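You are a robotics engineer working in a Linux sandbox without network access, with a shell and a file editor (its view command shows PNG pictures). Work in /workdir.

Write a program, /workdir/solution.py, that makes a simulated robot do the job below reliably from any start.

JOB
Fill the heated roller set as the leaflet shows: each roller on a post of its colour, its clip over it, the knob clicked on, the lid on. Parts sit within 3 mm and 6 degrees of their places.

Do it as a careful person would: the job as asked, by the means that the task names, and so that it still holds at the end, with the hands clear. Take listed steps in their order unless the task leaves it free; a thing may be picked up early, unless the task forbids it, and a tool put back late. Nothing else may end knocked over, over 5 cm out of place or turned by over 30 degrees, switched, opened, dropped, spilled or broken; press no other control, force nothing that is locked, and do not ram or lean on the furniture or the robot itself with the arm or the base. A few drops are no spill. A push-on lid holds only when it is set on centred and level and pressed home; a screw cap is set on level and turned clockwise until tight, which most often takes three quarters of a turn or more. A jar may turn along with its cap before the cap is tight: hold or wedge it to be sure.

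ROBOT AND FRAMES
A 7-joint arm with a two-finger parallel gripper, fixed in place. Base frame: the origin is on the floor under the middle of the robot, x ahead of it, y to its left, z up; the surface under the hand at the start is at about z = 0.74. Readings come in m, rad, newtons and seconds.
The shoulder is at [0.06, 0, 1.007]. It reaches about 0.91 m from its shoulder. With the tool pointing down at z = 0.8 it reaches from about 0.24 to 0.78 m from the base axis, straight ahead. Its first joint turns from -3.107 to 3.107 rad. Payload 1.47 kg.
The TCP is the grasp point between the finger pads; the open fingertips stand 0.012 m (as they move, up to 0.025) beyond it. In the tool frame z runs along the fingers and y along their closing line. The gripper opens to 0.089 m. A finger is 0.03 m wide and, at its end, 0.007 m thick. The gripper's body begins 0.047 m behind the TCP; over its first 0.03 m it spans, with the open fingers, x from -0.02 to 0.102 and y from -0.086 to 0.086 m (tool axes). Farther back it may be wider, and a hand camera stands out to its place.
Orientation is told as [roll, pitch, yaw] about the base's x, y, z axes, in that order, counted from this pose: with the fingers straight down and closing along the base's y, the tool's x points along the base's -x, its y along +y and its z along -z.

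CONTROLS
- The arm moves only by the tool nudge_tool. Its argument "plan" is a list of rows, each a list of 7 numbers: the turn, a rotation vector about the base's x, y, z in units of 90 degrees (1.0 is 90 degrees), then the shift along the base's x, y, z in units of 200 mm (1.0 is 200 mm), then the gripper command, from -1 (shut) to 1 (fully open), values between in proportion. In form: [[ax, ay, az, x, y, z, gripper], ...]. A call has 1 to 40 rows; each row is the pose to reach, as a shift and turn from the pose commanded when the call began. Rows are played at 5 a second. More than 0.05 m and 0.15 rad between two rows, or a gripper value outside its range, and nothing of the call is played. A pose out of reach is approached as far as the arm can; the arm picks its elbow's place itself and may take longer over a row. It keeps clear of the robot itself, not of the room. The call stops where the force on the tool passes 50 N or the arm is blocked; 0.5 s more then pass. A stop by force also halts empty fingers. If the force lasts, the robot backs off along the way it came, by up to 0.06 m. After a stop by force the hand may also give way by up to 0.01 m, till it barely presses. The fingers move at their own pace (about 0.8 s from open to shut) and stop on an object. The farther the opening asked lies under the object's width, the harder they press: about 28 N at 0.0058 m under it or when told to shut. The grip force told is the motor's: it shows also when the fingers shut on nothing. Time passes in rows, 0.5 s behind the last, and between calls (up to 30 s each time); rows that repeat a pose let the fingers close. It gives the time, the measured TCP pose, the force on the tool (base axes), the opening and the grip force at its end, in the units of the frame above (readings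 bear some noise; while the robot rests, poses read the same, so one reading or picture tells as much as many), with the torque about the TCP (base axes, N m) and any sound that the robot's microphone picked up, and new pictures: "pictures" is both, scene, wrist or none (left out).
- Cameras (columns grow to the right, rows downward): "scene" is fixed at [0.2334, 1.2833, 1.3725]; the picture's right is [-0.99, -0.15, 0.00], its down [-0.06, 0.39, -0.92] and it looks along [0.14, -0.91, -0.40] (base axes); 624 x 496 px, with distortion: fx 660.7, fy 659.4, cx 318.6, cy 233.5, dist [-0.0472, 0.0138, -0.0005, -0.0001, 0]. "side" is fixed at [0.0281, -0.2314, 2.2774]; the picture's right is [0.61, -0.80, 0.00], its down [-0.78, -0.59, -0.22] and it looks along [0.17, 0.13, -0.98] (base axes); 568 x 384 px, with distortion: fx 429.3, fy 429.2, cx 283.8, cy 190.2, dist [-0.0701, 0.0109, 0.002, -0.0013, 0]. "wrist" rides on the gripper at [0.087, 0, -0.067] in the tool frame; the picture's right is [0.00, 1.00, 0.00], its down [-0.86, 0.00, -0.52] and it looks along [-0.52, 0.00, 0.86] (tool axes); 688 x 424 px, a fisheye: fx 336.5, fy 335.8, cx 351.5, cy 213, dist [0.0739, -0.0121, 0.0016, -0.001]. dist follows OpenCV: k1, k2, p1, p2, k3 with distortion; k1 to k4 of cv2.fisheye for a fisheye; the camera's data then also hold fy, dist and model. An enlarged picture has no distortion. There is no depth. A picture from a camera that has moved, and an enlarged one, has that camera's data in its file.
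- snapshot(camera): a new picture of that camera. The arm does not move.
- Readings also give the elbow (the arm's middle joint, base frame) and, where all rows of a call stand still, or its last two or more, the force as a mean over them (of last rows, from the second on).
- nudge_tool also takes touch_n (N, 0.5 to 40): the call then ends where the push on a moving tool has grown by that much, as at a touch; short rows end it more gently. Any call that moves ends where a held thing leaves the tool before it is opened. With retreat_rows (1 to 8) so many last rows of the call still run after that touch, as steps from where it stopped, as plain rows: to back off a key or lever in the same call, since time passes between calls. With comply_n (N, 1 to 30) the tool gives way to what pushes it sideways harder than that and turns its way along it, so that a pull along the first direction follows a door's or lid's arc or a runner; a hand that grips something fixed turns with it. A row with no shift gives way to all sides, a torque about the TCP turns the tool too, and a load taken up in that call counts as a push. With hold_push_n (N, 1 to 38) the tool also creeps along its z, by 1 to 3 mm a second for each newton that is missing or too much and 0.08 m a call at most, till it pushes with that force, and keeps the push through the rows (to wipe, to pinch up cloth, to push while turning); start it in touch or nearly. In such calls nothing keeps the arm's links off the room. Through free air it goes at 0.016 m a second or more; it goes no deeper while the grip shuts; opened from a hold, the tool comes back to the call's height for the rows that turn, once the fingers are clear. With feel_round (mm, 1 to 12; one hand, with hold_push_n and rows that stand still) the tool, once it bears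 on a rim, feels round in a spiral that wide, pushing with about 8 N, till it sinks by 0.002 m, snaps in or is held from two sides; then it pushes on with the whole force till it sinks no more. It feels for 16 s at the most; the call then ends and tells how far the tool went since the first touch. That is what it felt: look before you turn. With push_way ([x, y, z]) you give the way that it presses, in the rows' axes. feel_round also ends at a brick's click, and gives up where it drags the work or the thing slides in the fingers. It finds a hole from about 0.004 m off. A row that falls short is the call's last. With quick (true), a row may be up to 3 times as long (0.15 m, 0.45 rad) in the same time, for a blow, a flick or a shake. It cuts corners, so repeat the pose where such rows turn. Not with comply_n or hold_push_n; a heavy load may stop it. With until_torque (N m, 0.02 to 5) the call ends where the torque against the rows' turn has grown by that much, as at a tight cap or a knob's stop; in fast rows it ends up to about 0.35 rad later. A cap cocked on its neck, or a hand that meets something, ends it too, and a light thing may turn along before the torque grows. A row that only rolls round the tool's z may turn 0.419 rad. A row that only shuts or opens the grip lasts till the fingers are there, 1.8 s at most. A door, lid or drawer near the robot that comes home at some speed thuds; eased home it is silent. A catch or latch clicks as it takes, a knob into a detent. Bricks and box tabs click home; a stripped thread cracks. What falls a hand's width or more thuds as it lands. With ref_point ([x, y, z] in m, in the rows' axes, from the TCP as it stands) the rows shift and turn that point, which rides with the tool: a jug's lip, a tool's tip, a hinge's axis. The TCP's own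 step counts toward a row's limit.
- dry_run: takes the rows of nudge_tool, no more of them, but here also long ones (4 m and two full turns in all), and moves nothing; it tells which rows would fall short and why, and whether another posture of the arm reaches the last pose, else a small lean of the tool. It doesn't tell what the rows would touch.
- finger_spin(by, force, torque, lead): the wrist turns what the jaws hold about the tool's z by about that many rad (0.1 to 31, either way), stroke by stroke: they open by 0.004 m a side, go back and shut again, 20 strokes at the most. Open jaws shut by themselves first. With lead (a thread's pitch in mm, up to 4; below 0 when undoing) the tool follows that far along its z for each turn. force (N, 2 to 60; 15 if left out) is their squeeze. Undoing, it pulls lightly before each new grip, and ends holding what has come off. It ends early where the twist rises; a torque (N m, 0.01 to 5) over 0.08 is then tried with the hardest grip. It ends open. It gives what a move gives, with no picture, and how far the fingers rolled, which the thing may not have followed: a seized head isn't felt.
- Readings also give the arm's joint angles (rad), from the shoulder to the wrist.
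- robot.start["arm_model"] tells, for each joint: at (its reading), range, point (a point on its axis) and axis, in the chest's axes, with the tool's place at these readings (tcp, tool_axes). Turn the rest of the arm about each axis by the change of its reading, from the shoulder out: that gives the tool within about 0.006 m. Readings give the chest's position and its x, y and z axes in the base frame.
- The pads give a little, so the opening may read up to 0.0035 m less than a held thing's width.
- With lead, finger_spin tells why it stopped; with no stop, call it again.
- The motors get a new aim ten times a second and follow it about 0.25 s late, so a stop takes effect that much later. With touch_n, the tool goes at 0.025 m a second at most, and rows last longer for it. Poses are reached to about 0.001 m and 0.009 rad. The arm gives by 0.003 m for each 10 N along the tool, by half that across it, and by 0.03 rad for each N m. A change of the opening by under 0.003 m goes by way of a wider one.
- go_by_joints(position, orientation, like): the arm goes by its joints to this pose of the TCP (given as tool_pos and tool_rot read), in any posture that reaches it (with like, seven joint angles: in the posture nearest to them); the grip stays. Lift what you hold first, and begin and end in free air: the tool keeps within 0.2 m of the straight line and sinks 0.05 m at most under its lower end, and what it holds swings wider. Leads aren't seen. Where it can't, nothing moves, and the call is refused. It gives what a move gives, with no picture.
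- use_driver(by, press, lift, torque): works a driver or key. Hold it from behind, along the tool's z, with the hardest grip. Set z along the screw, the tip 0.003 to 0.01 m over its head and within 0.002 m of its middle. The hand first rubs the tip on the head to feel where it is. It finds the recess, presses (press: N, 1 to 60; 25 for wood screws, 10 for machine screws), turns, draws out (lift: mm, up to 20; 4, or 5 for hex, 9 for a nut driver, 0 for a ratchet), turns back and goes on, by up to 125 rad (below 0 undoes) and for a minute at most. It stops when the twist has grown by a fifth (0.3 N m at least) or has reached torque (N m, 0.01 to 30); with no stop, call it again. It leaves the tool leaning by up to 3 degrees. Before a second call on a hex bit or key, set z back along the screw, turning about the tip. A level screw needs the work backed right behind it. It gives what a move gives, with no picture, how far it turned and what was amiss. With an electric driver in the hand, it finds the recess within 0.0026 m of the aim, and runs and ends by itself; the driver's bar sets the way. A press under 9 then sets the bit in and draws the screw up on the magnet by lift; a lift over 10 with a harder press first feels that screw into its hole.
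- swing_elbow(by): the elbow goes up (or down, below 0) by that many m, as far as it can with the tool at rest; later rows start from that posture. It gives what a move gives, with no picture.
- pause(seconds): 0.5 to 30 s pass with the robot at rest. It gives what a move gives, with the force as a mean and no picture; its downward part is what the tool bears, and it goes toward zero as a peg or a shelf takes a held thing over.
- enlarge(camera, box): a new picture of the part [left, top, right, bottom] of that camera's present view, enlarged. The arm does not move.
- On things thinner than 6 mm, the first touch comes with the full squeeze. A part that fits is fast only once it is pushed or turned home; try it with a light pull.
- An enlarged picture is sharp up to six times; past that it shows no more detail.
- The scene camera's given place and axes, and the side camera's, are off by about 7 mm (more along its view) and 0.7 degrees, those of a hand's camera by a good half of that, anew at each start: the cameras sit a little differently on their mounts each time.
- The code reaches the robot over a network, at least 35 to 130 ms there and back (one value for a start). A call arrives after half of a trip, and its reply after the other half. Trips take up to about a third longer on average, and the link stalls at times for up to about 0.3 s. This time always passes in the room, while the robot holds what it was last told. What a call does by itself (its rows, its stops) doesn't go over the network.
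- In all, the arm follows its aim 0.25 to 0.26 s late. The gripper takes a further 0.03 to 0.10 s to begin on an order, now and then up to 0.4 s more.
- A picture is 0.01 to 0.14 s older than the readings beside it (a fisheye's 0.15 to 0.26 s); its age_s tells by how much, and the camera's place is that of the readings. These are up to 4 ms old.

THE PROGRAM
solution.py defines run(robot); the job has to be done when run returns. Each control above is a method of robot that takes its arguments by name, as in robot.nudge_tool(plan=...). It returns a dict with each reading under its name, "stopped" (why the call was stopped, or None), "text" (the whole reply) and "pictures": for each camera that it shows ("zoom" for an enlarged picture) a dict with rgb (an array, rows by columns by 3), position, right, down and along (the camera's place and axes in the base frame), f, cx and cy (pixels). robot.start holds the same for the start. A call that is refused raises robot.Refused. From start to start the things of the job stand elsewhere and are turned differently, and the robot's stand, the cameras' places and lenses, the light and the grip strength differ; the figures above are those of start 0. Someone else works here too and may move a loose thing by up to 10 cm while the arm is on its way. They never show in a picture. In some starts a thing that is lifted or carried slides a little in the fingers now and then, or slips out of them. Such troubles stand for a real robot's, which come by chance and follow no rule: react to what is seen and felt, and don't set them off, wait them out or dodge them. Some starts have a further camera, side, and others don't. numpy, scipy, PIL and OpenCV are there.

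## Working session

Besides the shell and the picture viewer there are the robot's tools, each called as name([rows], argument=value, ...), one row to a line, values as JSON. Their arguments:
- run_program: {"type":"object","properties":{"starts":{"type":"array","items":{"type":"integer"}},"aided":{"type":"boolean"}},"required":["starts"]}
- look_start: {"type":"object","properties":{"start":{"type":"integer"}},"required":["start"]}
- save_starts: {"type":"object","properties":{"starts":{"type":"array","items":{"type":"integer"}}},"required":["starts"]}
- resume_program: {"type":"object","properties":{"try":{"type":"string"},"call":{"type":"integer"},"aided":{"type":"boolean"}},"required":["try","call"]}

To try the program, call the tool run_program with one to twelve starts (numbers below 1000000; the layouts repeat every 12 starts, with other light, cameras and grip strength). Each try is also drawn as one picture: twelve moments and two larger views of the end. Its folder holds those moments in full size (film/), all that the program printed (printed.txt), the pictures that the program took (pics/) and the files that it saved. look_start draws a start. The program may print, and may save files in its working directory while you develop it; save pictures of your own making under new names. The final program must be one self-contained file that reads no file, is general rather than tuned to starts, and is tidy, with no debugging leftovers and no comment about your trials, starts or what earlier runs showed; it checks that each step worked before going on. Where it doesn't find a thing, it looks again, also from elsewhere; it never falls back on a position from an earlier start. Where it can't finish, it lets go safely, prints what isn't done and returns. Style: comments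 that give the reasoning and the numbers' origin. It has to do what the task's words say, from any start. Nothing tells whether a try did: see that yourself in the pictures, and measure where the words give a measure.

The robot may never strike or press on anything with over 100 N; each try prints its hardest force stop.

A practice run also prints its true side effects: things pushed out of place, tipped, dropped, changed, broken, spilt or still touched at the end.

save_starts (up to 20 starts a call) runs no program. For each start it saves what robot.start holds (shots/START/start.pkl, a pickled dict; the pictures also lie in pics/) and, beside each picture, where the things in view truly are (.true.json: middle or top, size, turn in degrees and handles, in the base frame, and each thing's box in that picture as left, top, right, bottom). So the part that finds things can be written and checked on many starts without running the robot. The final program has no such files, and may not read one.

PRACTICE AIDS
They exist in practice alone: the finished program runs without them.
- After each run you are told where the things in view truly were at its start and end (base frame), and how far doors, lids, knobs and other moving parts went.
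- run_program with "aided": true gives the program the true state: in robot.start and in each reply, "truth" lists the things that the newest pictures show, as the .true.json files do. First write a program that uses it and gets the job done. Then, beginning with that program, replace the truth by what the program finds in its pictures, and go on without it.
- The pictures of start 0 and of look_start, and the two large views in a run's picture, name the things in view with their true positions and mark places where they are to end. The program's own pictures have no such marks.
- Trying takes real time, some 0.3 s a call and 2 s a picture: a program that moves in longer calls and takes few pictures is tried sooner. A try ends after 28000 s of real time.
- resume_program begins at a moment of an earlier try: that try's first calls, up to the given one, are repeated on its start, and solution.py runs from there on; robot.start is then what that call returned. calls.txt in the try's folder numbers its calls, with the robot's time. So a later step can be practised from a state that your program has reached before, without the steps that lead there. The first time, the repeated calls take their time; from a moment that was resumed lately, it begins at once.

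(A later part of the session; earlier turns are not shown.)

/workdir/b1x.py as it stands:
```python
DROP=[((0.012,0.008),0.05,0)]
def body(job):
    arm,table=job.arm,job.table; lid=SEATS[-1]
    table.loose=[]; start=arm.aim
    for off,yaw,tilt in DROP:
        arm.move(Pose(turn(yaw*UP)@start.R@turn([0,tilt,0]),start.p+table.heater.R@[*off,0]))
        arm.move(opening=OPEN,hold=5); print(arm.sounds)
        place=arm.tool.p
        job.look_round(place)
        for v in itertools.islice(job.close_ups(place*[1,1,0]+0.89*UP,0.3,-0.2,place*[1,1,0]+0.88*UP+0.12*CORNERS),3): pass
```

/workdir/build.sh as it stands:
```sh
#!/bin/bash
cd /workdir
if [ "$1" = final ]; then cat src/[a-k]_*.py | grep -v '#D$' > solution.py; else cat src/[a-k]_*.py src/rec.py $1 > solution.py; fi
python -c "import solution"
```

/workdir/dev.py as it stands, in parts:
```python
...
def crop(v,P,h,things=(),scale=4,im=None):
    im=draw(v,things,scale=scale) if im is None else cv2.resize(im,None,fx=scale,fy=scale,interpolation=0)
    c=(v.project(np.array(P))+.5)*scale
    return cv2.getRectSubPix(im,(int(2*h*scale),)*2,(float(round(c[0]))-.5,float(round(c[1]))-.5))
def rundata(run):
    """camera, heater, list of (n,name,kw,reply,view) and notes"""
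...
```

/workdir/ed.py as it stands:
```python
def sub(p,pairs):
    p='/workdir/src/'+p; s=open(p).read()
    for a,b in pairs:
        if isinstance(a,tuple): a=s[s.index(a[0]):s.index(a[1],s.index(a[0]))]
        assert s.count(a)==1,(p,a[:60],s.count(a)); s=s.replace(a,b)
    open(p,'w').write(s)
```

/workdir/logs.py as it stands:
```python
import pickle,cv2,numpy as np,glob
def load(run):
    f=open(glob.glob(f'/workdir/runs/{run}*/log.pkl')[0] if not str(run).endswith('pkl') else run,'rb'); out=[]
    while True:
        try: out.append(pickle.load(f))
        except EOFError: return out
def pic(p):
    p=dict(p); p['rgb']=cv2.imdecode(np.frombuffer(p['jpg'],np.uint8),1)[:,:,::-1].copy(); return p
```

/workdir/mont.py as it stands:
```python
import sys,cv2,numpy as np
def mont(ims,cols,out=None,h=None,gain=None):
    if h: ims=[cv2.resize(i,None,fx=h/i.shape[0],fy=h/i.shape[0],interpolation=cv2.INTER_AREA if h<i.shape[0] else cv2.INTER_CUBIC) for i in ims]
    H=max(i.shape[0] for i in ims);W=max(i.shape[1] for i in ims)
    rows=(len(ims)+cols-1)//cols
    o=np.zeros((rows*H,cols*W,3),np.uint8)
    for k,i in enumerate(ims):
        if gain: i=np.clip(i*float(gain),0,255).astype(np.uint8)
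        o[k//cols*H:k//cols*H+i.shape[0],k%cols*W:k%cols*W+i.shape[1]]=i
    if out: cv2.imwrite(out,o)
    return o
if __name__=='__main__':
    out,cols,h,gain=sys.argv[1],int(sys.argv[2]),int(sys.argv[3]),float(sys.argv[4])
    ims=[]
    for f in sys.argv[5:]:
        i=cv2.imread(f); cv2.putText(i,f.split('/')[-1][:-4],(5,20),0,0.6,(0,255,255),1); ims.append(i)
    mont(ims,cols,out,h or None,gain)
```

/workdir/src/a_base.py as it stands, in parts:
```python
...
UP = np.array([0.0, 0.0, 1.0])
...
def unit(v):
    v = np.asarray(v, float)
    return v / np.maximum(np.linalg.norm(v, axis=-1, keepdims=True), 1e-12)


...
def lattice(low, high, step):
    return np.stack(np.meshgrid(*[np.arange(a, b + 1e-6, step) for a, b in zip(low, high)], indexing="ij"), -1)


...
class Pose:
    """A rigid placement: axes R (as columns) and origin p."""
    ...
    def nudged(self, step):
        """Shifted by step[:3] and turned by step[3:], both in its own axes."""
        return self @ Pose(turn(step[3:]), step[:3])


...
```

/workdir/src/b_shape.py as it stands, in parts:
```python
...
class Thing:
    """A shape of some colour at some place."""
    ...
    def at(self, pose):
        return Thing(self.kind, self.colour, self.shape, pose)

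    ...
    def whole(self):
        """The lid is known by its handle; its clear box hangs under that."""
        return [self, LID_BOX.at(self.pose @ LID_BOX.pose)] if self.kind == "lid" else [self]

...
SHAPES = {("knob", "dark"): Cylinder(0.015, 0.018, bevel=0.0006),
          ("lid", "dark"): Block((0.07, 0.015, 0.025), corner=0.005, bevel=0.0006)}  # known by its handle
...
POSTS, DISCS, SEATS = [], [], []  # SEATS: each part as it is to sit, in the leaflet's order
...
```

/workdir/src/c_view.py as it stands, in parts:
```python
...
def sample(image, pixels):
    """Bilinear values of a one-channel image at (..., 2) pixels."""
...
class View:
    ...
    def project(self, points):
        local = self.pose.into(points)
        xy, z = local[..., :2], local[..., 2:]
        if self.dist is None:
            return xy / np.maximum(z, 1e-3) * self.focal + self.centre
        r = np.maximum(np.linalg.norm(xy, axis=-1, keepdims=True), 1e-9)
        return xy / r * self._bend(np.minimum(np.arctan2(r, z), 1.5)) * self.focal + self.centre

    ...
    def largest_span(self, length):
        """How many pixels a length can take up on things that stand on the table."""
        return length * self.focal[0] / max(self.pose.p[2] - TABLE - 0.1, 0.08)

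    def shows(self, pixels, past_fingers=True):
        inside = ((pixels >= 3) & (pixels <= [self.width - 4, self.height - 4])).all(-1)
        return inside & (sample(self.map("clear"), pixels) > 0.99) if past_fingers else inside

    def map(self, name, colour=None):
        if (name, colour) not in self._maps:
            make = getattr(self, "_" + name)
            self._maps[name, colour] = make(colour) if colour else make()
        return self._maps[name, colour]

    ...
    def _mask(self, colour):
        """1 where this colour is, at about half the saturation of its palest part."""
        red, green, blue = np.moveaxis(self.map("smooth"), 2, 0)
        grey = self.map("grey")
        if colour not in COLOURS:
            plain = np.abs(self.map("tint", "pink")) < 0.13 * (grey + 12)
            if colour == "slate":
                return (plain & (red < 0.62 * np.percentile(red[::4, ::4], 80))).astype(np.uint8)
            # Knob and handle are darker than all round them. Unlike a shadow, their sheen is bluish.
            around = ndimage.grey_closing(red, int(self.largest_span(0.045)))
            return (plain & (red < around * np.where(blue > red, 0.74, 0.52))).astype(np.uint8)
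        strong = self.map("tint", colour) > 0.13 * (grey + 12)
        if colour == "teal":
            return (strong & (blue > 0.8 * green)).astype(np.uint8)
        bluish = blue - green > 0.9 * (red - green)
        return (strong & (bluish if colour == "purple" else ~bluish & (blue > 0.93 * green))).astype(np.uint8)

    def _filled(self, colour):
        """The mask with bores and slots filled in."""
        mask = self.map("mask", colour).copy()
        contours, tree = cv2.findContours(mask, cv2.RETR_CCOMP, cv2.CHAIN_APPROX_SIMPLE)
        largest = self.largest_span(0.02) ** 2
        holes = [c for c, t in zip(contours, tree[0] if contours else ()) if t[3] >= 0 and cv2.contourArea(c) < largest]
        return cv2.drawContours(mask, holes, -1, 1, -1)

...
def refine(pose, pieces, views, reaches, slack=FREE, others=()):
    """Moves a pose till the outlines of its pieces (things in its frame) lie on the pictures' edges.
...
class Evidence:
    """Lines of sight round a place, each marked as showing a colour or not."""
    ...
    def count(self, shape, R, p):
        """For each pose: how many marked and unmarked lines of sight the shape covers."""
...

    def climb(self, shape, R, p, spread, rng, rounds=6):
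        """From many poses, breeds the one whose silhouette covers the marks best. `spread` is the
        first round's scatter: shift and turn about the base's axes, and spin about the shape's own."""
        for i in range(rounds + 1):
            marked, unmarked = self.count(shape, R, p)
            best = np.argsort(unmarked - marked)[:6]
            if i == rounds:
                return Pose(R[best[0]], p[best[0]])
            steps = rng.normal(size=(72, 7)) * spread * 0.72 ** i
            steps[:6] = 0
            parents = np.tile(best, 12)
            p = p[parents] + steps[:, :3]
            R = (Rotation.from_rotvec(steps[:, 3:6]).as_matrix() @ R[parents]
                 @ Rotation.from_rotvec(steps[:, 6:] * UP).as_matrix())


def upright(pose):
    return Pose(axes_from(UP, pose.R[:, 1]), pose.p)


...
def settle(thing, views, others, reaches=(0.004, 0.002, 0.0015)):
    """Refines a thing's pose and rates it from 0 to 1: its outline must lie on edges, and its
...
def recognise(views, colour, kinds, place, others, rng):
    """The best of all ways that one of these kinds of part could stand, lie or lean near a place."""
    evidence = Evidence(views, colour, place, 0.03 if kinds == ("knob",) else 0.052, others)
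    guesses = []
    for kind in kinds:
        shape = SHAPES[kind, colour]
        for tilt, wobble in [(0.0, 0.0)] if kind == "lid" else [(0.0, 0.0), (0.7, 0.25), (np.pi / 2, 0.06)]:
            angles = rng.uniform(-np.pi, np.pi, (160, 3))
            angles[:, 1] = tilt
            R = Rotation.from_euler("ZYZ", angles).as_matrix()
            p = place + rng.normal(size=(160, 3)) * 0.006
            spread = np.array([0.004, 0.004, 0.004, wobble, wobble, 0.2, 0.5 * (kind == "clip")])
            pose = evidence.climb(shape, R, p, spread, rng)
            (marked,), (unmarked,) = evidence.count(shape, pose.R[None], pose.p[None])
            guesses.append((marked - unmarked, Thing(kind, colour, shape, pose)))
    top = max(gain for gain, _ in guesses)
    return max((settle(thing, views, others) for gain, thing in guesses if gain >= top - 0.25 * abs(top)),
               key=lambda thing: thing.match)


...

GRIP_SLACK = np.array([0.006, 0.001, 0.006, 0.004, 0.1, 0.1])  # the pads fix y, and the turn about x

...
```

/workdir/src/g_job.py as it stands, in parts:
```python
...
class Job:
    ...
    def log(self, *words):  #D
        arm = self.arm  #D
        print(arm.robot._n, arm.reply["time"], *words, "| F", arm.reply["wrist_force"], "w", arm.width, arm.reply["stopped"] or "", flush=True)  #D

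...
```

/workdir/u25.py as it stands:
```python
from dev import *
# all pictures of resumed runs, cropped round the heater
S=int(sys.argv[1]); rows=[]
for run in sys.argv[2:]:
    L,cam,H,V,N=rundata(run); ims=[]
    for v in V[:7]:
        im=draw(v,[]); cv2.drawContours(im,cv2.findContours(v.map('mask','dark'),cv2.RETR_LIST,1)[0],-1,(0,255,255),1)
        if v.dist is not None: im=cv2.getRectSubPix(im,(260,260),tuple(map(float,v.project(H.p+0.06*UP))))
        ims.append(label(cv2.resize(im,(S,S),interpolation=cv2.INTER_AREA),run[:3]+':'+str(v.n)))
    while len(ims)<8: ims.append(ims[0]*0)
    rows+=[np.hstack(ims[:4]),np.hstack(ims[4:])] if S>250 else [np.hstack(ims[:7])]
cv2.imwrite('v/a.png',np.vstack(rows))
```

View /workdir/v/a.png

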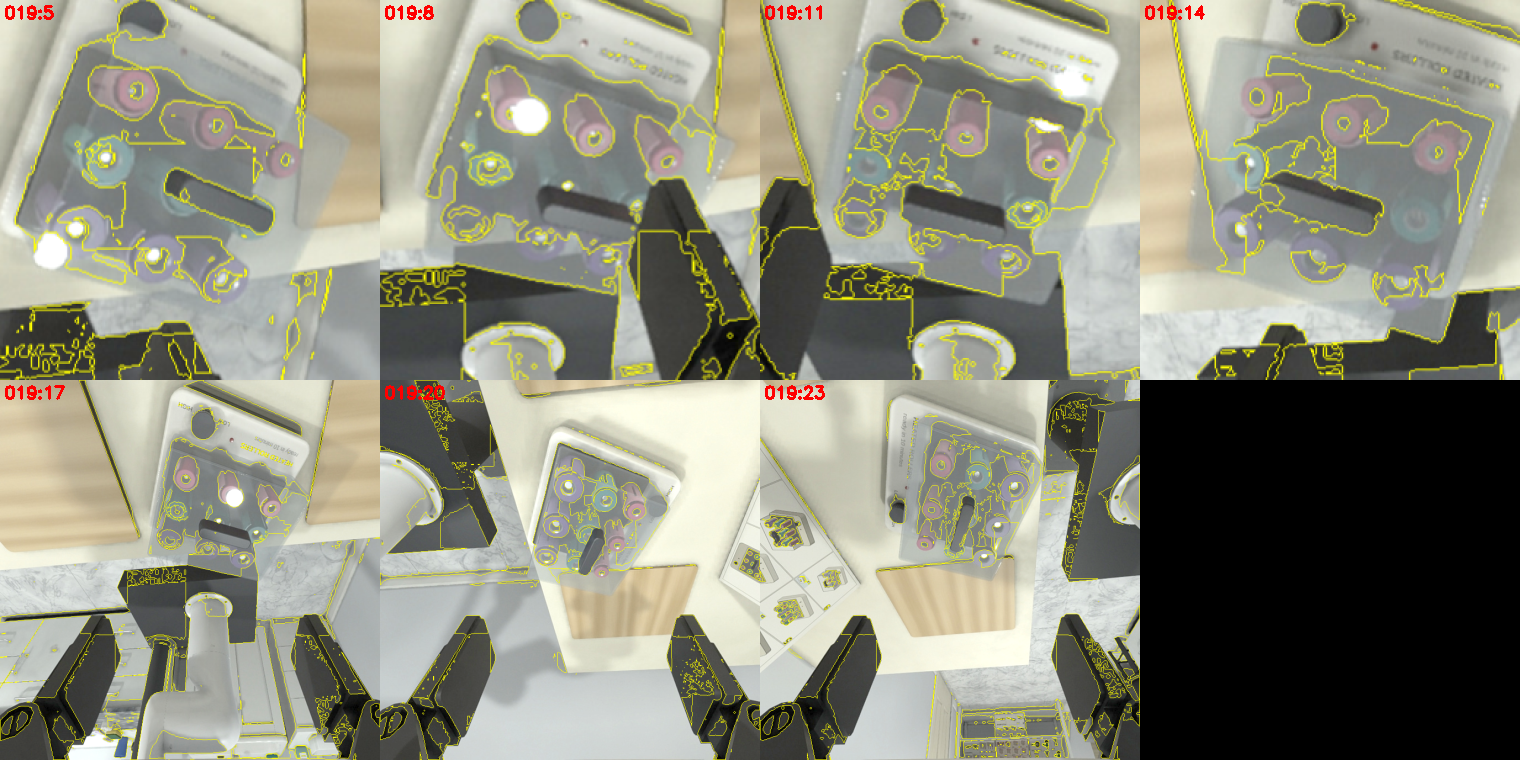

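```bash
cd /workdir && cat > d1.sh <<'E'
#!/bin/bash
export OMP_NUM_THREADS=1 OPENBLAS_NUM_THREADS=1
(echo "DROP=[$1]"; cat ${2:-b1.py}) > b1x.py; python mkres.py ${3:-018_start12} ${4:-567} ${5:-19} b1x.py
E
chmod +x d1.sh; ./d1.sh "((-0.04,0.02),0.3,0)"
```

```text
(no output)
```

resume_program(try="018_start12", call=567)

```text
start 12: the program ran to its end; ended at 879 s after 23 calls; force stops 0; side effects: none; picture: runs/020_start12/film.png
truly, at the start (base frame, m): roller heater middle [0.393, -0.057, 0.79], turned 65.0 degrees; small heated roller middle [0.314, 0.38, 0.779], turned -59.0 degrees; small roller clip middle [0.251, -0.304, 0.768], turned 120.0 degrees; small heated roller middle [0.413, 0.221, 0.779], turned -169.0 degrees; small roller clip middle [0.368, -0.4, 0.776], turned -20.0 degrees; small heated roller middle [0.306, 0.184, 0.779], turned 97.0 degrees; small roller clip middle [0.647, -0.186, 0.752], turned -30.0 degrees; medium heated roller middle [0.71, 0.309, 0.771], turned -179.0 degrees; medium roller clip middle [0.447, -0.399, 0.776], turned -48.0 degrees; medium heated roller middle [0.274, 0.079, 0.754], turned -35.0 degrees; medium roller clip middle [0.457, -0.594, 0.768], turned -84.0 degrees; medium heated roller middle [0.482, 0.237, 0.779], turned 17.0 degrees; medium roller clip middle [0.346, -0.53, 0.768], turned -176.0 degrees; large heated roller middle [0.613, 0.28, 0.779], turned 70.0 degrees; large roller clip middle [0.458, 0.475, 0.768], turned -28.0 degrees; large heated roller middle [0.541, 0.451, 0.757], turned 179.0 degrees
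truly, at the end (base frame, m): roller heater middle [0.393, -0.057, 0.79], turned 65.0 degrees; small heated roller middle [0.394, -0.123, 0.819], turned 154.0 degrees; small roller clip middle [0.39, -0.122, 0.816], turned 66.0 degrees; small heated roller middle [0.419, -0.068, 0.819], turned 157.0 degrees; small roller clip middle [0.418, -0.066, 0.816], turned 57.0 degrees; small heated roller middle [0.444, -0.014, 0.819], turned 83.0 degrees; small roller clip middle [0.44, -0.012, 0.816], turned -115.0 degrees; medium heated roller middle [0.403, 0.005, 0.819], turned -129.0 degrees; medium roller clip middle [0.374, -0.048, 0.816], turned 64.0 degrees; medium heated roller middle [0.353, -0.105, 0.819], turned 76.0 degrees; medium roller clip middle [0.4, 0.005, 0.816], turned 66.0 degrees; medium heated roller middle [0.377, -0.05, 0.819], turned 13.0 degrees; medium roller clip middle [0.35, -0.103, 0.816], turned 64.0 degrees; large heated roller middle [0.357, 0.026, 0.819], turned 14.0 degrees; large roller clip middle [0.304, -0.083, 0.816], turned 65.0 degrees; large heated roller middle [0.307, -0.084, 0.819], turned 30.0 degrees
```

```bash
cd /workdir && ./d1.sh "((-0.11,-0.05),0.6,0)"
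```

```text
(no output)
```

resume_program(try="018_start12", call=567)

```text
start 12: the program ran to its end; ended at 881 s after 23 calls; force stops 0; side effects: none; picture: runs/021_start12/film.png
truly, at the start (base frame, m): roller heater middle [0.393, -0.057, 0.79], turned 65.0 degrees; small heated roller middle [0.314, 0.38, 0.779], turned -59.0 degrees; small roller clip middle [0.251, -0.304, 0.768], turned 120.0 degrees; small heated roller middle [0.413, 0.221, 0.779], turned -169.0 degrees; small roller clip middle [0.368, -0.4, 0.776], turned -20.0 degrees; small heated roller middle [0.306, 0.184, 0.779], turned 97.0 degrees; small roller clip middle [0.647, -0.186, 0.752], turned -30.0 degrees; medium heated roller middle [0.71, 0.309, 0.771], turned -179.0 degrees; medium roller clip middle [0.447, -0.399, 0.776], turned -48.0 degrees; medium heated roller middle [0.274, 0.079, 0.754], turned -35.0 degrees; medium roller clip middle [0.457, -0.594, 0.768], turned -84.0 degrees; medium heated roller middle [0.482, 0.237, 0.779], turned 17.0 degrees; medium roller clip middle [0.346, -0.53, 0.768], turned -176.0 degrees; large heated roller middle [0.613, 0.28, 0.779], turned 70.0 degrees; large roller clip middle [0.458, 0.475, 0.768], turned -28.0 degrees; large heated roller middle [0.541, 0.451, 0.757], turned 179.0 degrees
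truly, at the end (base frame, m): roller heater middle [0.393, -0.057, 0.79], turned 65.0 degrees; small heated roller middle [0.394, -0.123, 0.819], turned 156.0 degrees; small roller clip middle [0.392, -0.121, 0.816], turned 66.0 degrees; small heated roller middle [0.418, -0.068, 0.819], turned 159.0 degrees; small roller clip middle [0.416, -0.067, 0.816], turned 66.0 degrees; small heated roller middle [0.444, -0.014, 0.819], turned 83.0 degrees; small roller clip middle [0.44, -0.012, 0.816], turned -115.0 degrees; medium heated roller middle [0.403, 0.005, 0.819], turned -129.0 degrees; medium roller clip middle [0.374, -0.048, 0.816], turned 64.0 degrees; medium heated roller middle [0.353, -0.105, 0.819], turned 76.0 degrees; medium roller clip middle [0.4, 0.005, 0.816], turned 66.0 degrees; medium heated roller middle [0.378, -0.05, 0.819], turned 14.0 degrees; medium roller clip middle [0.35, -0.103, 0.816], turned 64.0 degrees; large heated roller middle [0.356, 0.026, 0.819], turned 14.0 degrees; large roller clip middle [0.303, -0.082, 0.816], turned 80.0 degrees; large heated roller middle [0.307, -0.083, 0.819], turned 37.0 degrees
```

```bash
cd /workdir && ./d1.sh "((-0.17,-0.08),0.3,0.1)"
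```

```text
(no output)
```

resume_program(try="018_start12", call=567)

```text
start 12: the program ran to its end; ended at 882 s after 23 calls; force stops 0; side effects: none; picture: runs/022_start12/film.png
truly, at the start (base frame, m): roller heater middle [0.393, -0.057, 0.79], turned 65.0 degrees; small heated roller middle [0.314, 0.38, 0.779], turned -59.0 degrees; small roller clip middle [0.251, -0.304, 0.768], turned 120.0 degrees; small heated roller middle [0.413, 0.221, 0.779], turned -169.0 degrees; small roller clip middle [0.368, -0.4, 0.776], turned -20.0 degrees; small heated roller middle [0.306, 0.184, 0.779], turned 97.0 degrees; small roller clip middle [0.647, -0.186, 0.752], turned -30.0 degrees; medium heated roller middle [0.71, 0.309, 0.771], turned -179.0 degrees; medium roller clip middle [0.447, -0.399, 0.776], turned -48.0 degrees; medium heated roller middle [0.274, 0.079, 0.754], turned -35.0 degrees; medium roller clip middle [0.457, -0.594, 0.768], turned -84.0 degrees; medium heated roller middle [0.482, 0.237, 0.779], turned 17.0 degrees; medium roller clip middle [0.346, -0.53, 0.768], turned -176.0 degrees; large heated roller middle [0.613, 0.28, 0.779], turned 70.0 degrees; large roller clip middle [0.458, 0.475, 0.768], turned -28.0 degrees; large heated roller middle [0.541, 0.451, 0.757], turned 179.0 degrees
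truly, at the end (base frame, m): roller heater middle [0.393, -0.057, 0.79], turned 65.0 degrees; small heated roller middle [0.394, -0.123, 0.819], turned 120.0 degrees; small roller clip middle [0.394, -0.12, 0.816], turned 9.0 degrees; small heated roller middle [0.418, -0.068, 0.819], turned 159.0 degrees; small roller clip middle [0.416, -0.067, 0.816], turned 66.0 degrees; small heated roller middle [0.444, -0.014, 0.819], turned 83.0 degrees; small roller clip middle [0.44, -0.012, 0.816], turned -115.0 degrees; medium heated roller middle [0.403, 0.005, 0.819], turned -129.0 degrees; medium roller clip middle [0.374, -0.048, 0.816], turned 64.0 degrees; medium heated roller middle [0.353, -0.105, 0.819], turned 76.0 degrees; medium roller clip middle [0.4, 0.005, 0.816], turned 66.0 degrees; medium heated roller middle [0.378, -0.05, 0.819], turned 14.0 degrees; medium roller clip middle [0.35, -0.103, 0.816], turned 64.0 degrees; large heated roller middle [0.356, 0.026, 0.819], turned 14.0 degrees; large roller clip middle [0.304, -0.083, 0.816], turned 65.0 degrees; large heated roller middle [0.307, -0.083, 0.819], turned 30.0 degrees
```

```bash
cd /workdir && sed -i "s/im=draw(v,\[\]); cv2.drawContours.*/im=draw(v,[])/" u25.py && python u25.py 225 020_start12 021_start12 022_start12
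```

```text
(no output)
```

View /workdir/v/a.png

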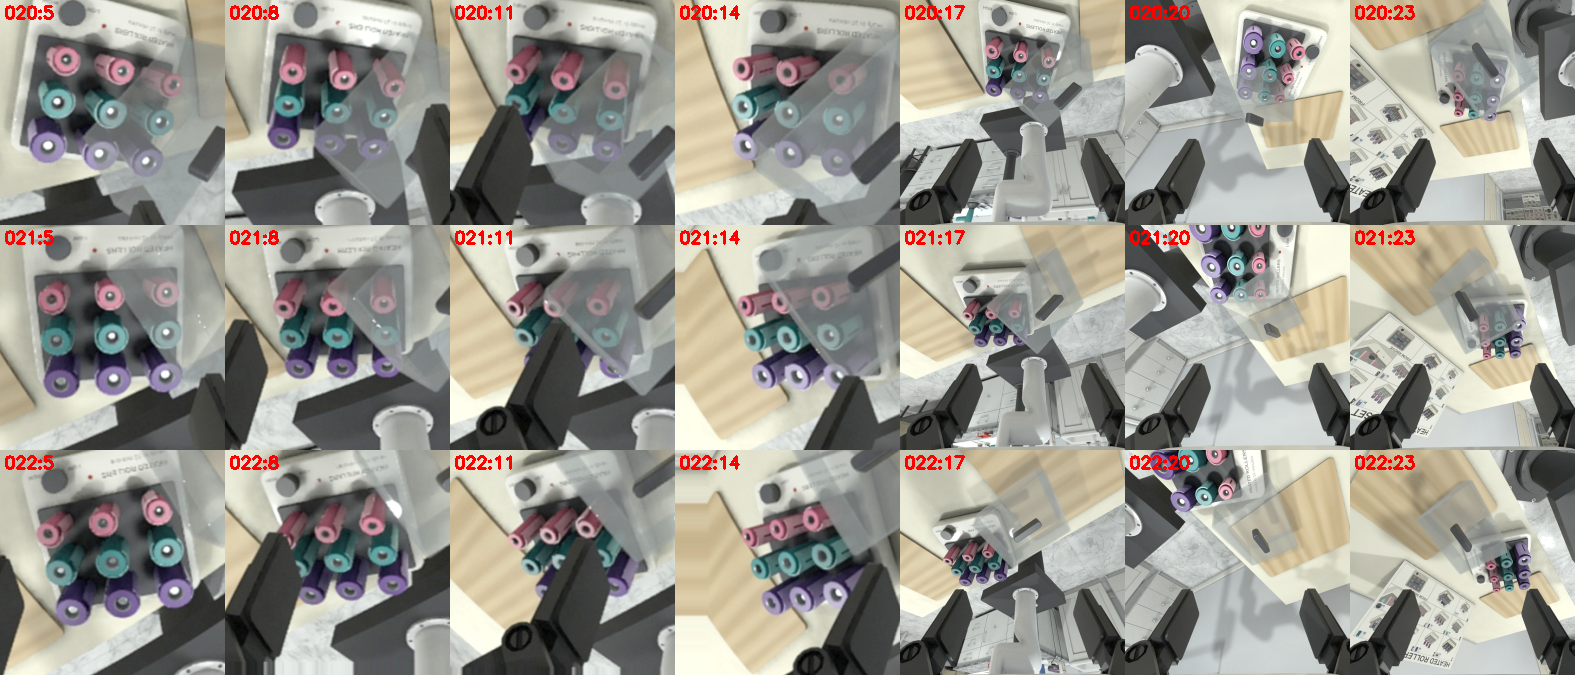

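```bash
cd /workdir && export OMP_NUM_THREADS=1 OPENBLAS_NUM_THREADS=1 && ls runs/018_start13/film; cat > u26.py <<'E'
from dev import *
ims=[]
for s in (12,13,14,15,18,22):
    f=sorted(glob.glob(f'runs/018_start{s}/film/*'))[-1]; im=cv2.imread(f); 
    im=np.clip(255*(im/np.percentile(im,99))**0.6,0,255).astype(np.uint8); ims.append(cv2.resize(im[60:380,170:490],(260,260)))
cv2.imwrite('v/a.png',np.hstack(ims))
L,cam,H,V,N=rundata('019_start12')
for v,pts in ((V[2],[(950,212),(950,232),(960,165),(900,270),(1050,170)]),(V[3],[(1325,190),(1325,207),(1380,170),(1240,200),(1330,250)])):
    c=v.project(H.p+0.06*UP)
    for x,y in pts:
        p=(c+(np.array([x%380,y])-190)*260/380).astype(int); print(v.map('smooth')[p[1],p[0]],end=' ')
    print(np.percentile(v.map('smooth')[...,0],80))
E
python u26.py
```

```text
00_0s.png
01_35s.png
02_68s.png
03_123s.png
04_177s.png
05_254s.png
06_316s.png
07_437s.png
08_618s.png
09_801s.png
10_887s.png
11_990s.png
[20.46 20.17 21.44] [53.49 53.67 61.57] [54.14 58.97 62.61] [59.27 60.73 63.74] [70.98 70.92 75.21] 132.60252
[30.55 27.42 27.62] [54.04 55.21 57.75] [59.02 61.64 66.05] [61.89 62.04 70.22] [71.81 70.14 87.38] 134.44405
```

View /workdir/v/a.png

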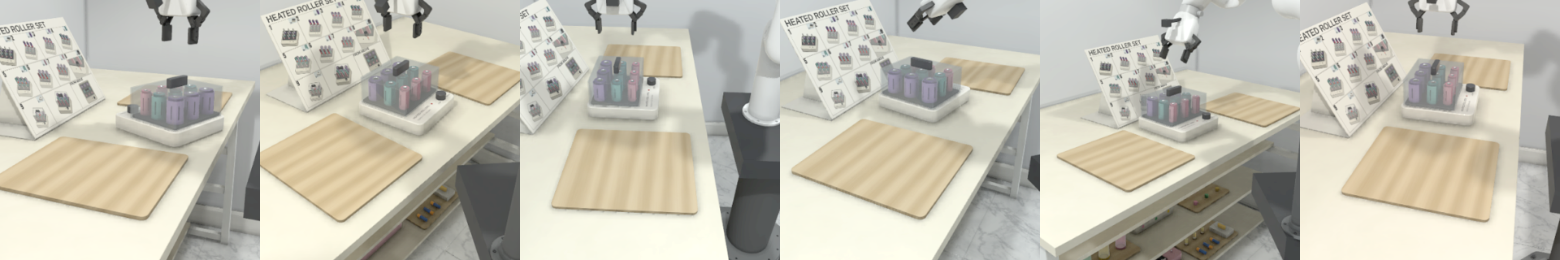

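```bash
cd /workdir && export OMP_NUM_THREADS=1 OPENBLAS_NUM_THREADS=1 && python - <<'E'
from ed import sub
sub('c_view.py',[
('''    def _filled(self, colour):''','''    def _shade(self):
        """How much darker than their surroundings the grey things are, as a logarithm."""
        grey = self.map("grey")
        around = cv2.medianBlur(np.clip(grey, 0, 255).astype(np.uint8), min(int(self.largest_span(0.07)) | 1, 99))
        shade = np.clip(np.log((around + 4.0) / (grey + 4)), 0, 0.8)
        return shade * (np.abs(self.map("tint", "pink")) < 0.13 * (grey + 12))

    def _filled(self, colour):'''),
(('    def climb(self, shape, R, p, spread, rng, rounds=6):','def upright(pose):'),
'''    def merit(self, shape, R, p):
        return np.subtract(*self.count(shape, R, p))


def climb(merit, R, p, spread, rng, rounds=6):
    """From many poses, breeds the one with the highest merit(R, p), and gives both. `spread` is the
    first round's scatter: shift and turn about the base's axes, and spin about the shape's own."""
    for i in range(rounds + 1):
        merits = merit(R, p)
        best = np.argsort(-merits)[:6]
        if i == rounds:
            return Pose(R[best[0]], p[best[0]]), merits[best[0]]
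        steps = rng.normal(size=(72, 7)) * spread * 0.14 ** (i / rounds)
        steps[:6] = 0
        parents = np.tile(best, 12)
        p = p[parents] + steps[:, :3]
        R = (Rotation.from_rotvec(steps[:, 3:6]).as_matrix() @ R[parents]
             @ Rotation.from_rotvec(steps[:, 6:] * UP).as_matrix())


'''),
('''            pose = evidence.climb(shape, R, p, spread, rng)
            (marked,), (unmarked,) = evidence.count(shape, pose.R[None], pose.p[None])
            guesses.append((marked - unmarked, Thing(kind, colour, shape, pose)))''',
'''            pose, gain = climb(functools.partial(evidence.merit, shape), R, p, spread, rng)
            guesses.append((gain, Thing(kind, colour, shape, pose)))'''),
('''GRIP_SLACK = ''','''def find_fallen_lid(views, heater, rng):
    """The lid as it lies on the heater or leans on it, or None. Over the deck only the sides of its
    handle stand out: they are at most half as bright as what is round them."""
    lid = SEATS[-1]
    side = lattice([-0.03, 0, -0.01], [0.03, 0, 0.01], 0.005).reshape(-1, 3)

    def merit(R, p):
        total = 0.0
        for view in views:
            facing = (unit(view.pose.p - p) * R[:, :, 1]).sum(1)
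            middle = p + np.sign(facing)[:, None] * lid.shape.half[1] * R[:, :, 1]
            pixels = view.project(middle[:, None] + side @ R.transpose(0, 2, 1))
            total += np.abs(facing) * ((sample(view.map("shade"), pixels) - 0.3) * view.shows(pixels)).mean(1)
        return total / len(views)

    grid = (heater.p + lattice([-0.22, -0.22, 0.05], [0.22, 0.22, 0.16], 0.006)).reshape(-1, 3)
    shade = sum(sample(cv2.blur(view.map("shade"), (7, 7)), view.project(grid)) for view in views)
    places, guesses = grid[np.argsort(-shade)[:400]], []
    while len(places) and len(guesses) < 6:
        close = np.linalg.norm(places - places[0], axis=1) < 0.03
        R = Rotation.from_euler("zxy", rng.normal(size=(400, 3)) * [3, 0.25, 0.25]).as_matrix()
        guesses.append(climb(merit, R, rng.choice(places[close], 400), [0.004] * 3 + [0.12] * 3 + [0], rng, 20))
        places = places[~close]
    pose, best = max(guesses, key=lambda guess: guess[1])
    print("   fallen lid", np.round(sorted(g[1] for g in guesses), 3), np.round(pose.p, 4), np.round(pose.R[:, 2], 2))  #D
    return lid.at(pose) if best > 0.05 else None


GRIP_SLACK = '''),
])
E
cat > u27.py <<'E'
from dev import *
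rows=[]
for run in sys.argv[1:]:
    L,cam,H,V,N=rundata(run); vs=V[4:7] if len(V)==7 else [v for v in V if v.dist is None][:4]
    for seed in range(3):
        t0=time.time(); lid=find_fallen_lid(vs,H,np.random.default_rng(seed))
    if not lid: continue
    s=settle(lid,vs,[]); print(run,time.time()-t0,s.pose.p*1e3,s.pose.R[:,2],s.match)
    rows.append(np.hstack([crop(v,lid.pose.p-0.03*UP,88,t.whole(),scale=1.5) for t in (lid,s) for v in vs[:3]]))
cv2.imwrite('v/a.png',np.vstack(rows))
E
python u27.py 019_start12 020_start12 021_start12 022_start12
```

```text
   fallen lid [0.   0.03 0.08 0.08 0.09 0.1 ] [ 0.38 -0.05  0.88] [ 0.04 -0.02  1.  ]
   fallen lid [0.   0.02 0.08 0.08 0.1  0.1 ] [ 0.38 -0.05  0.88] [ 0.03 -0.03  1.  ]
   fallen lid [0.   0.04 0.08 0.08 0.1  0.1 ] [ 0.38 -0.05  0.88] [ 0.01 -0.04  1.  ]
019_start12 0.3717942237854004 [377.62 -56.1  878.86] [ 0.02 -0.03  1.  ] 0.616260256816767
   fallen lid [0.02 0.02 0.11 0.33 0.33 0.33] [ 0.31 -0.15  0.87] [-0.72 -0.52  0.47]
   fallen lid [0.02 0.02 0.1  0.33 0.33 0.33] [ 0.31 -0.15  0.87] [-0.71 -0.52  0.48]
   fallen lid [0.02 0.02 0.1  0.33 0.33 0.33] [ 0.31 -0.15  0.87] [-0.71 -0.52  0.47]
020_start12 0.3556499481201172 [ 311.75 -150.01  873.58] [-0.71 -0.52  0.48] 0.18935219683889284
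   fallen lid [-0.01  0.09  0.11  0.28  0.32  0.32] [ 0.38 -0.21  0.87] [-0.92 -0.3   0.27]
   fallen lid [0.   0.09 0.11 0.16 0.29 0.32] [ 0.38 -0.21  0.87] [-0.91 -0.3   0.29]
   fallen lid [-0.01  0.09  0.11  0.32  0.32  0.32] [ 0.38 -0.21  0.87] [-0.92 -0.29  0.26]
021_start12 0.3507575988769531 [ 381.77 -210.2   868.12] [-0.92 -0.3   0.27] 0.16886896312203803
   fallen lid [0.03 0.05 0.09 0.14 0.27 0.28] [ 0.4  -0.25  0.85] [ 0.89 -0.16  0.42]
   fallen lid [0.01 0.05 0.09 0.14 0.28 0.28] [ 0.4  -0.25  0.85] [ 0.93 -0.16  0.33]
   fallen lid [0.02 0.07 0.09 0.14 0.14 0.28] [ 0.39 -0.25  0.85] [ 0.94 -0.13  0.32]
022_start12 0.3392794132232666 [ 395.02 -252.53  849.82] [ 0.94 -0.13  0.33] 0.09605061325681642
```

View /workdir/v/a.png

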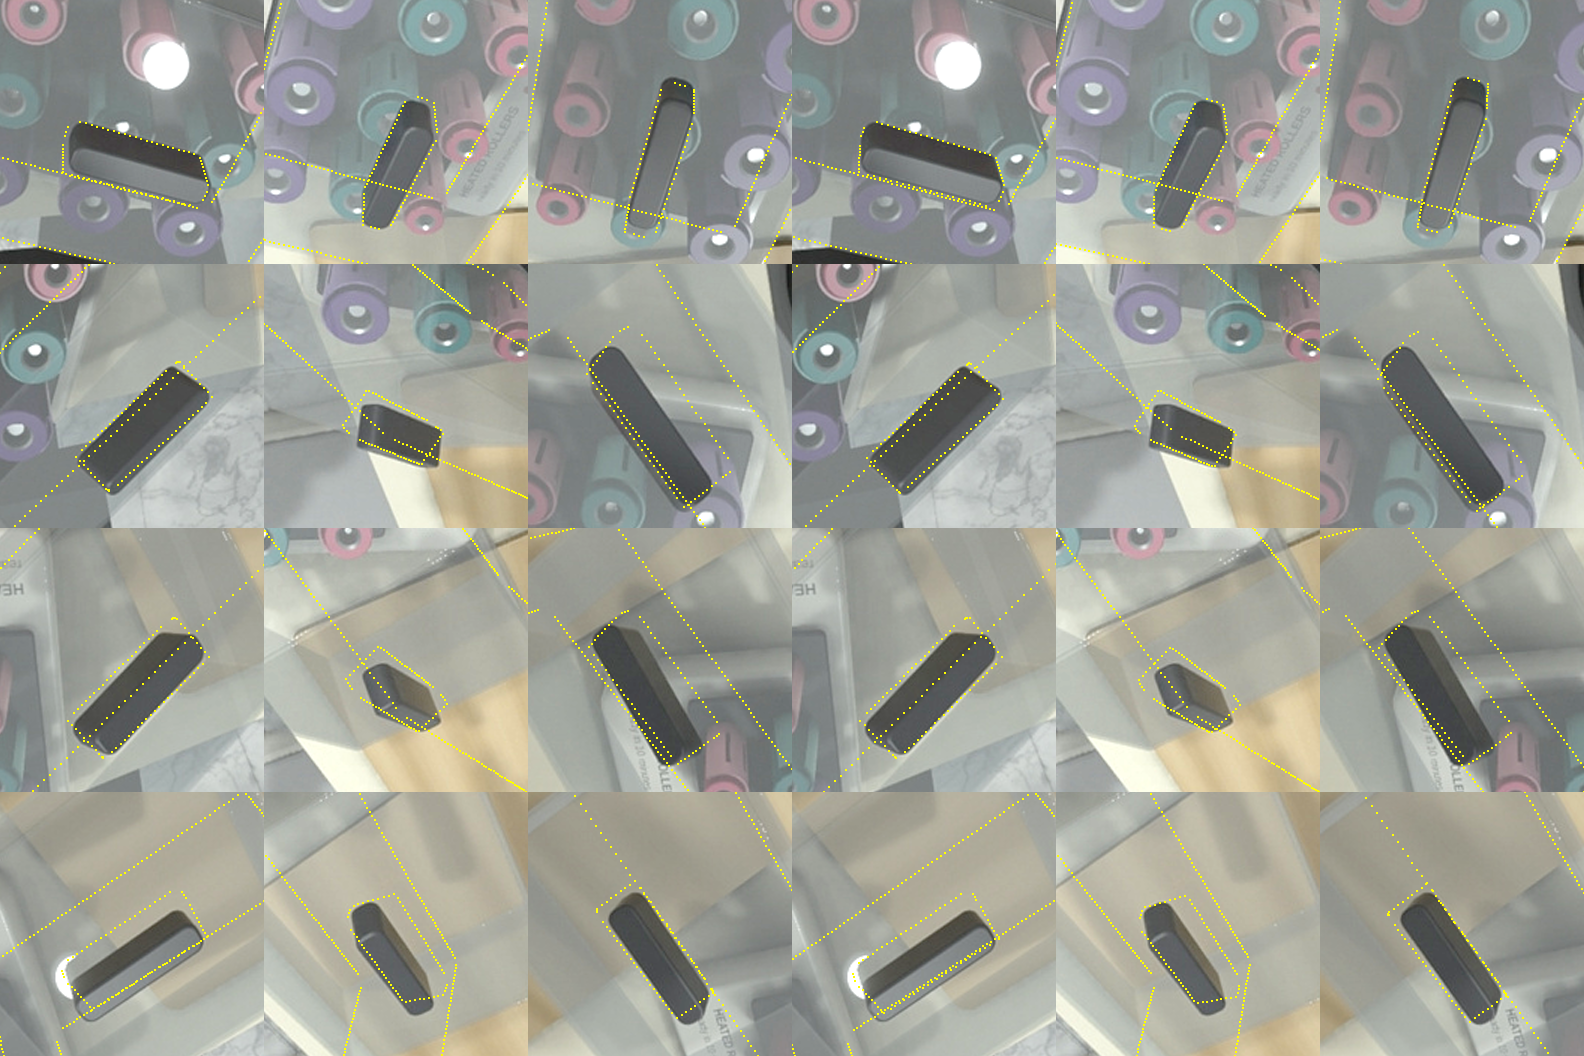

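```bash
cd /workdir && export OMP_NUM_THREADS=1 OPENBLAS_NUM_THREADS=1 && python - <<'E'
from ed import sub
sub('c_view.py',[
(('    def _shade(self):','    def _filled(self, colour):'),''),
('''            # Knob and handle are darker than all round them.''','''            if colour == "handle":  # on the heater, where glints would spoil the measure below
                around = cv2.medianBlur(np.clip(grey, 0, 255).astype(np.uint8), min(int(self.largest_span(0.07)) | 1, 99))
                return (plain & (grey < 0.82 * around)).astype(np.uint8)
            # Knob and handle are darker than all round them.'''),
(('    def merit(self, shape, R, p):','def upright(pose):'),
'''    def climb(self, shape, R, p, spread, rng, rounds=6):
        """From many poses, breeds the one whose silhouette covers the marks best, and gives it with its
        marks less its misses. `spread` is the first round's scatter: shift and turn about the base's
        axes, and spin about the shape's own."""
        for i in range(rounds + 1):
            gain = np.subtract(*self.count(shape, R, p))
            best = np.argsort(-gain)[:6]
            if i == rounds:
                return Pose(R[best[0]], p[best[0]]), gain[best[0]]
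            steps = rng.normal(size=(72, 7)) * spread * 0.14 ** (i / rounds)
            steps[:6] = 0
            parents = np.tile(best, 12)
            p = p[parents] + steps[:, :3]
            R = (Rotation.from_rotvec(steps[:, 3:6]).as_matrix() @ R[parents]
                 @ Rotation.from_rotvec(steps[:, 6:] * UP).as_matrix())


'''),
('climb(functools.partial(evidence.merit, shape), R, p, spread, rng)','evidence.climb(shape, R, p, spread, rng)'),
(('def find_fallen_lid','GRIP_SLACK = '),'''def find_fallen_lid(views, heater, rng):
    """The lid as it lies on the heater or leans on it, or None."""
    lid, found = SEATS[-1], []
    grid = (heater.p + lattice([-0.22, -0.22, 0.05], [0.22, 0.22, 0.16], 0.006)).reshape(-1, 3)
    votes = sum(sample(cv2.blur(np.float32(view.map("mask", "handle")), (7, 7)), view.project(grid)) for view in views)
    places = grid[np.argsort(-votes)[:400]]
    while len(places) and len(found) < 8:
        close = np.linalg.norm(places - places[0], axis=1) < 0.03
        evidence = Evidence(views, "handle", places[close].mean(0), 0.06, count=40)
        R = Rotation.from_euler("zxy", rng.normal(size=(400, 3)) * [3, 0.2, 0.2]).as_matrix()
        pose, _ = evidence.climb(lid.shape, R, rng.choice(places[close], 400), [0.004] * 3 + [0.12] * 3 + [0], rng, 15)
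        found.append(settle(lid.at(pose), views, []))
        places = places[~close]
    best = max(found, key=lambda thing: thing.match)
    print("   fallen lid", np.round([t.match for t in found], 2), np.round(best.pose.p * 1e3, 1), np.round(best.pose.R[:, 2], 2))  #D
    return best if best.match > 0.3 else None


'''),
])
E
sed -i 's/s=settle(lid,vs,\[\]); print.*/print(time.time()-t0)/; s/for t in (lid,s)/for t in (lid,)/; s/^cv2.imwrite.*/cv2.imwrite("v\/a.png",np.vstack([np.hstack((rows+rows)[i:i+2]) for i in range(0,len(rows),2)]))/' u27.py
python u27.py 019_start12 020_start12 021_start12 022_start12
```

```text
   fallen lid [0.31 0.08 0.08 0.32 0.17 0.09 0.1  0.09] [377.2 -57.9 877.5] [ 0.07 -0.13  0.99]
   fallen lid [0.31 0.07 0.07 0.46 0.2  0.07 0.11 0.08] [377.2 -57.  879.6] [ 0.02 -0.07  1.  ]
   fallen lid [0.3  0.08 0.08 0.38 0.18 0.08 0.08 0.09] [377.1 -57.7 879.5] [ 0.02 -0.12  0.99]
2.9382433891296387
   fallen lid [0.3  0.31 0.27 0.07 0.08 0.19 0.08 0.18] [ 315.4 -149.9  880.2] [ 0.1  -0.42  0.9 ]
   fallen lid [0.49 0.28 0.29 0.07 0.09 0.21 0.08 0.16] [ 316.1 -150.6  881.8] [-0.23 -0.53  0.82]
   fallen lid [0.28 0.29 0.28 0.06 0.08 0.17 0.13 0.17] [ 315.8 -150.5  880. ] [ 0.12 -0.44  0.89]
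   fallen lid [0.26 0.56 0.09 0.08 0.09 0.08 0.11 0.09] [ 384.  -211.6  874.9] [ 0.07 -0.56  0.83]
   fallen lid [0.56 0.57 0.09 0.08 0.1  0.08 0.09 0.09] [ 384.  -211.6  874.9] [ 0.07 -0.56  0.83]
   fallen lid [0.57 0.55 0.1  0.08 0.08 0.06 0.09 0.09] [ 384.  -211.6  875. ] [ 0.07 -0.56  0.83]
3.434487819671631
   fallen lid [0.63 0.63 0.63 0.07 0.08 0.1  0.09 0.16] [ 392.  -252.4  857.3] [-0.02 -0.23  0.97]
   fallen lid [0.63 0.62 0.63 0.07 0.08 0.09 0.07 0.13] [ 391.8 -252.3  857. ] [-0.02 -0.22  0.97]
   fallen lid [0.63 0.63 0.63 0.07 0.08 0.07 0.07 0.13] [ 392.  -252.4  857.3] [-0.02 -0.23  0.97]
3.496551513671875
```

View /workdir/v/a.png

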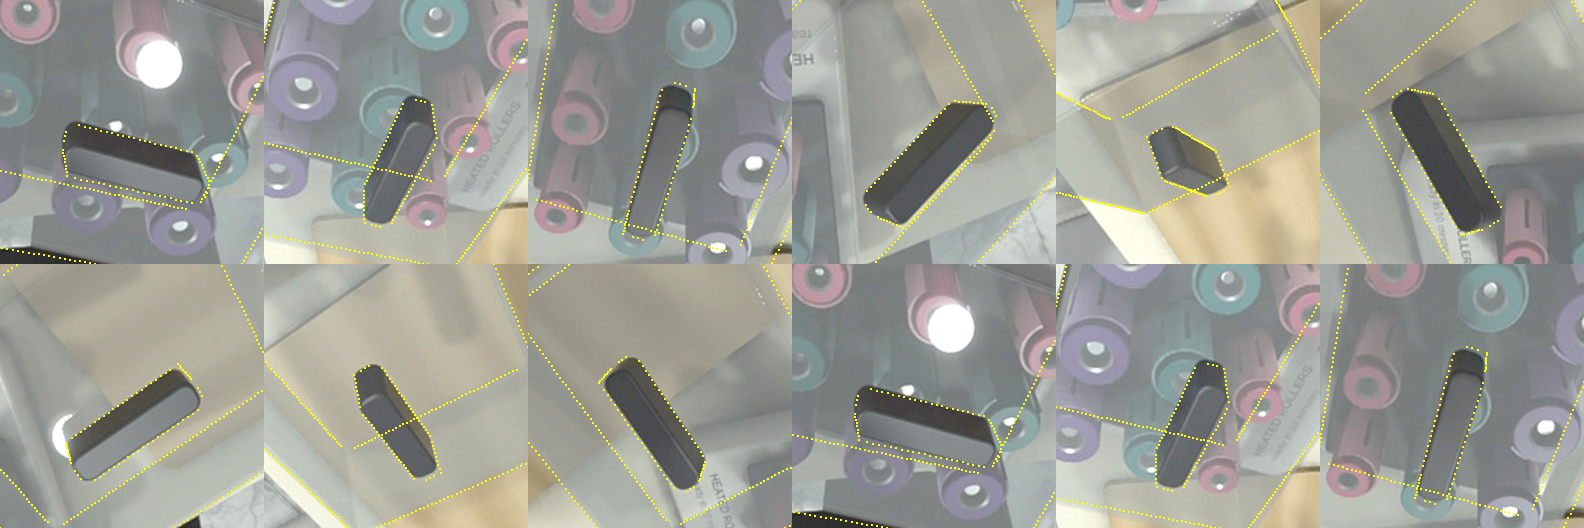

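```bash
cd /workdir && export OMP_NUM_THREADS=1 OPENBLAS_NUM_THREADS=1 && python - <<'E'
from ed import sub
sub('c_view.py',[
(('def find_fallen_lid','GRIP_SLACK = '),'''def find_fallen_lid(views, heater, rng):
    """The lid as it lies on the heater or leans on it, or None. The handle tells its place, but only
    the box's edges tell how far it is rolled."""
    handle, guesses = Thing("lid", "handle", SHAPES["lid", "dark"], Pose()), []
    grid = (heater.p + lattice([-0.22, -0.22, 0.05], [0.22, 0.22, 0.16], 0.006)).reshape(-1, 3)
    votes = sum(sample(cv2.blur(np.float32(view.map("mask", "handle")), (7, 7)), view.project(grid)) for view in views)
    places = grid[np.argsort(-votes)[:400]]
    while len(places) and len(guesses) < 10:
        close = np.linalg.norm(places - places[0], axis=1) < 0.03
        evidence = Evidence(views, "handle", places[close].mean(0), 0.06, count=40)
        R = Rotation.from_euler("zxy", rng.normal(size=(400, 3)) * [3, 0.2, 0.2]).as_matrix()
        pose, _ = evidence.climb(handle.shape, R, rng.choice(places[close], 400), [0.004] * 3 + [0.12] * 3 + [0], rng, 15)
        guesses.append(refine(pose, [handle], views, (0.004, 0.002)))
        places = places[~close]
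    pose = max(guesses, key=lambda guess: guess[1])[0]
    best = max((settle(handle.at(pose.nudged([0, 0, 0, roll, 0, 0])), views, []) for roll in np.arange(-4, 5) * 0.08),
               key=lambda thing: thing.match)
    print("   fallen lid", np.round([g[1] for g in guesses], 2), round(best.match, 2), np.round(best.pose.p * 1e3, 1), np.round(best.pose.R[:, 2], 2))  #D
    return SEATS[-1].at(best.pose) if best.match > 0.3 else None


'''),
])
E
python u27.py 019_start12 020_start12 021_start12 022_start12
```

```text
   fallen lid [0.78 0.23 0.29 0.77 0.72 0.23 0.22 0.14 0.75 0.2 ] 0.27 [377.5 -56.1 879. ] [ 0.01 -0.03  1.  ]
   fallen lid [0.76 0.12 0.38 0.73 0.82 0.31 0.14 0.13 0.77 0.16] 0.25 [ 197.9 -118.7  968.9] [0.79 0.13 0.6 ]
   fallen lid [0.73 0.21 0.33 0.72 0.65 0.19 0.22 0.15 0.75 0.16] 0.27 [377.6 -56.2 878.9] [ 0.02 -0.03  1.  ]
   fallen lid [0.86 0.82 0.82 0.08 0.28 0.13 0.23 0.16 0.27 0.08] 0.43 [ 316.2 -150.9  881.9] [-0.21 -0.53  0.82]
   fallen lid [0.9  0.83 0.86 0.11 0.23 0.14 0.26 0.09 0.14 0.2 ] 0.5 [ 316.2 -150.7  881.8] [-0.23 -0.53  0.82]
   fallen lid [0.85 0.82 0.83 0.11 0.24 0.13 0.57 0.17 0.13 0.26] 0.42 [ 316.3 -150.9  882. ] [-0.21 -0.52  0.83]
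4.107510805130005
   fallen lid [0.92 0.91 0.37 0.12 0.23 0.27 0.46 0.29 0.17 0.52] 0.61 [ 384.  -211.4  874.8] [ 0.07 -0.56  0.83]
   fallen lid [0.92 0.92 0.33 0.12 0.27 0.26 0.53 0.29 0.18 0.49] 0.61 [ 384.  -211.5  874.8] [ 0.07 -0.56  0.83]
   fallen lid [0.92 0.91 0.21 0.14 0.12 0.19 0.46 0.24 0.19 0.38] 0.61 [ 384.  -211.5  874.7] [ 0.07 -0.56  0.83]
4.175003290176392
   fallen lid [0.93 0.92 0.86 0.13 0.17 0.28 0.68 0.31 0.31 0.28] 0.7 [ 391.9 -252.3  857.2] [-0.02 -0.22  0.97]
   fallen lid [0.95 0.93 0.9  0.09 0.2  0.54 0.62 0.24 0.1  0.25] 0.7 [ 391.9 -252.3  857.3] [-0.02 -0.22  0.97]
   fallen lid [0.88 0.95 0.87 0.19 0.21 0.37 0.31 0.2  0.41 0.68] 0.7 [ 392.  -252.3  857.3] [-0.02 -0.23  0.97]
3.834937334060669
```

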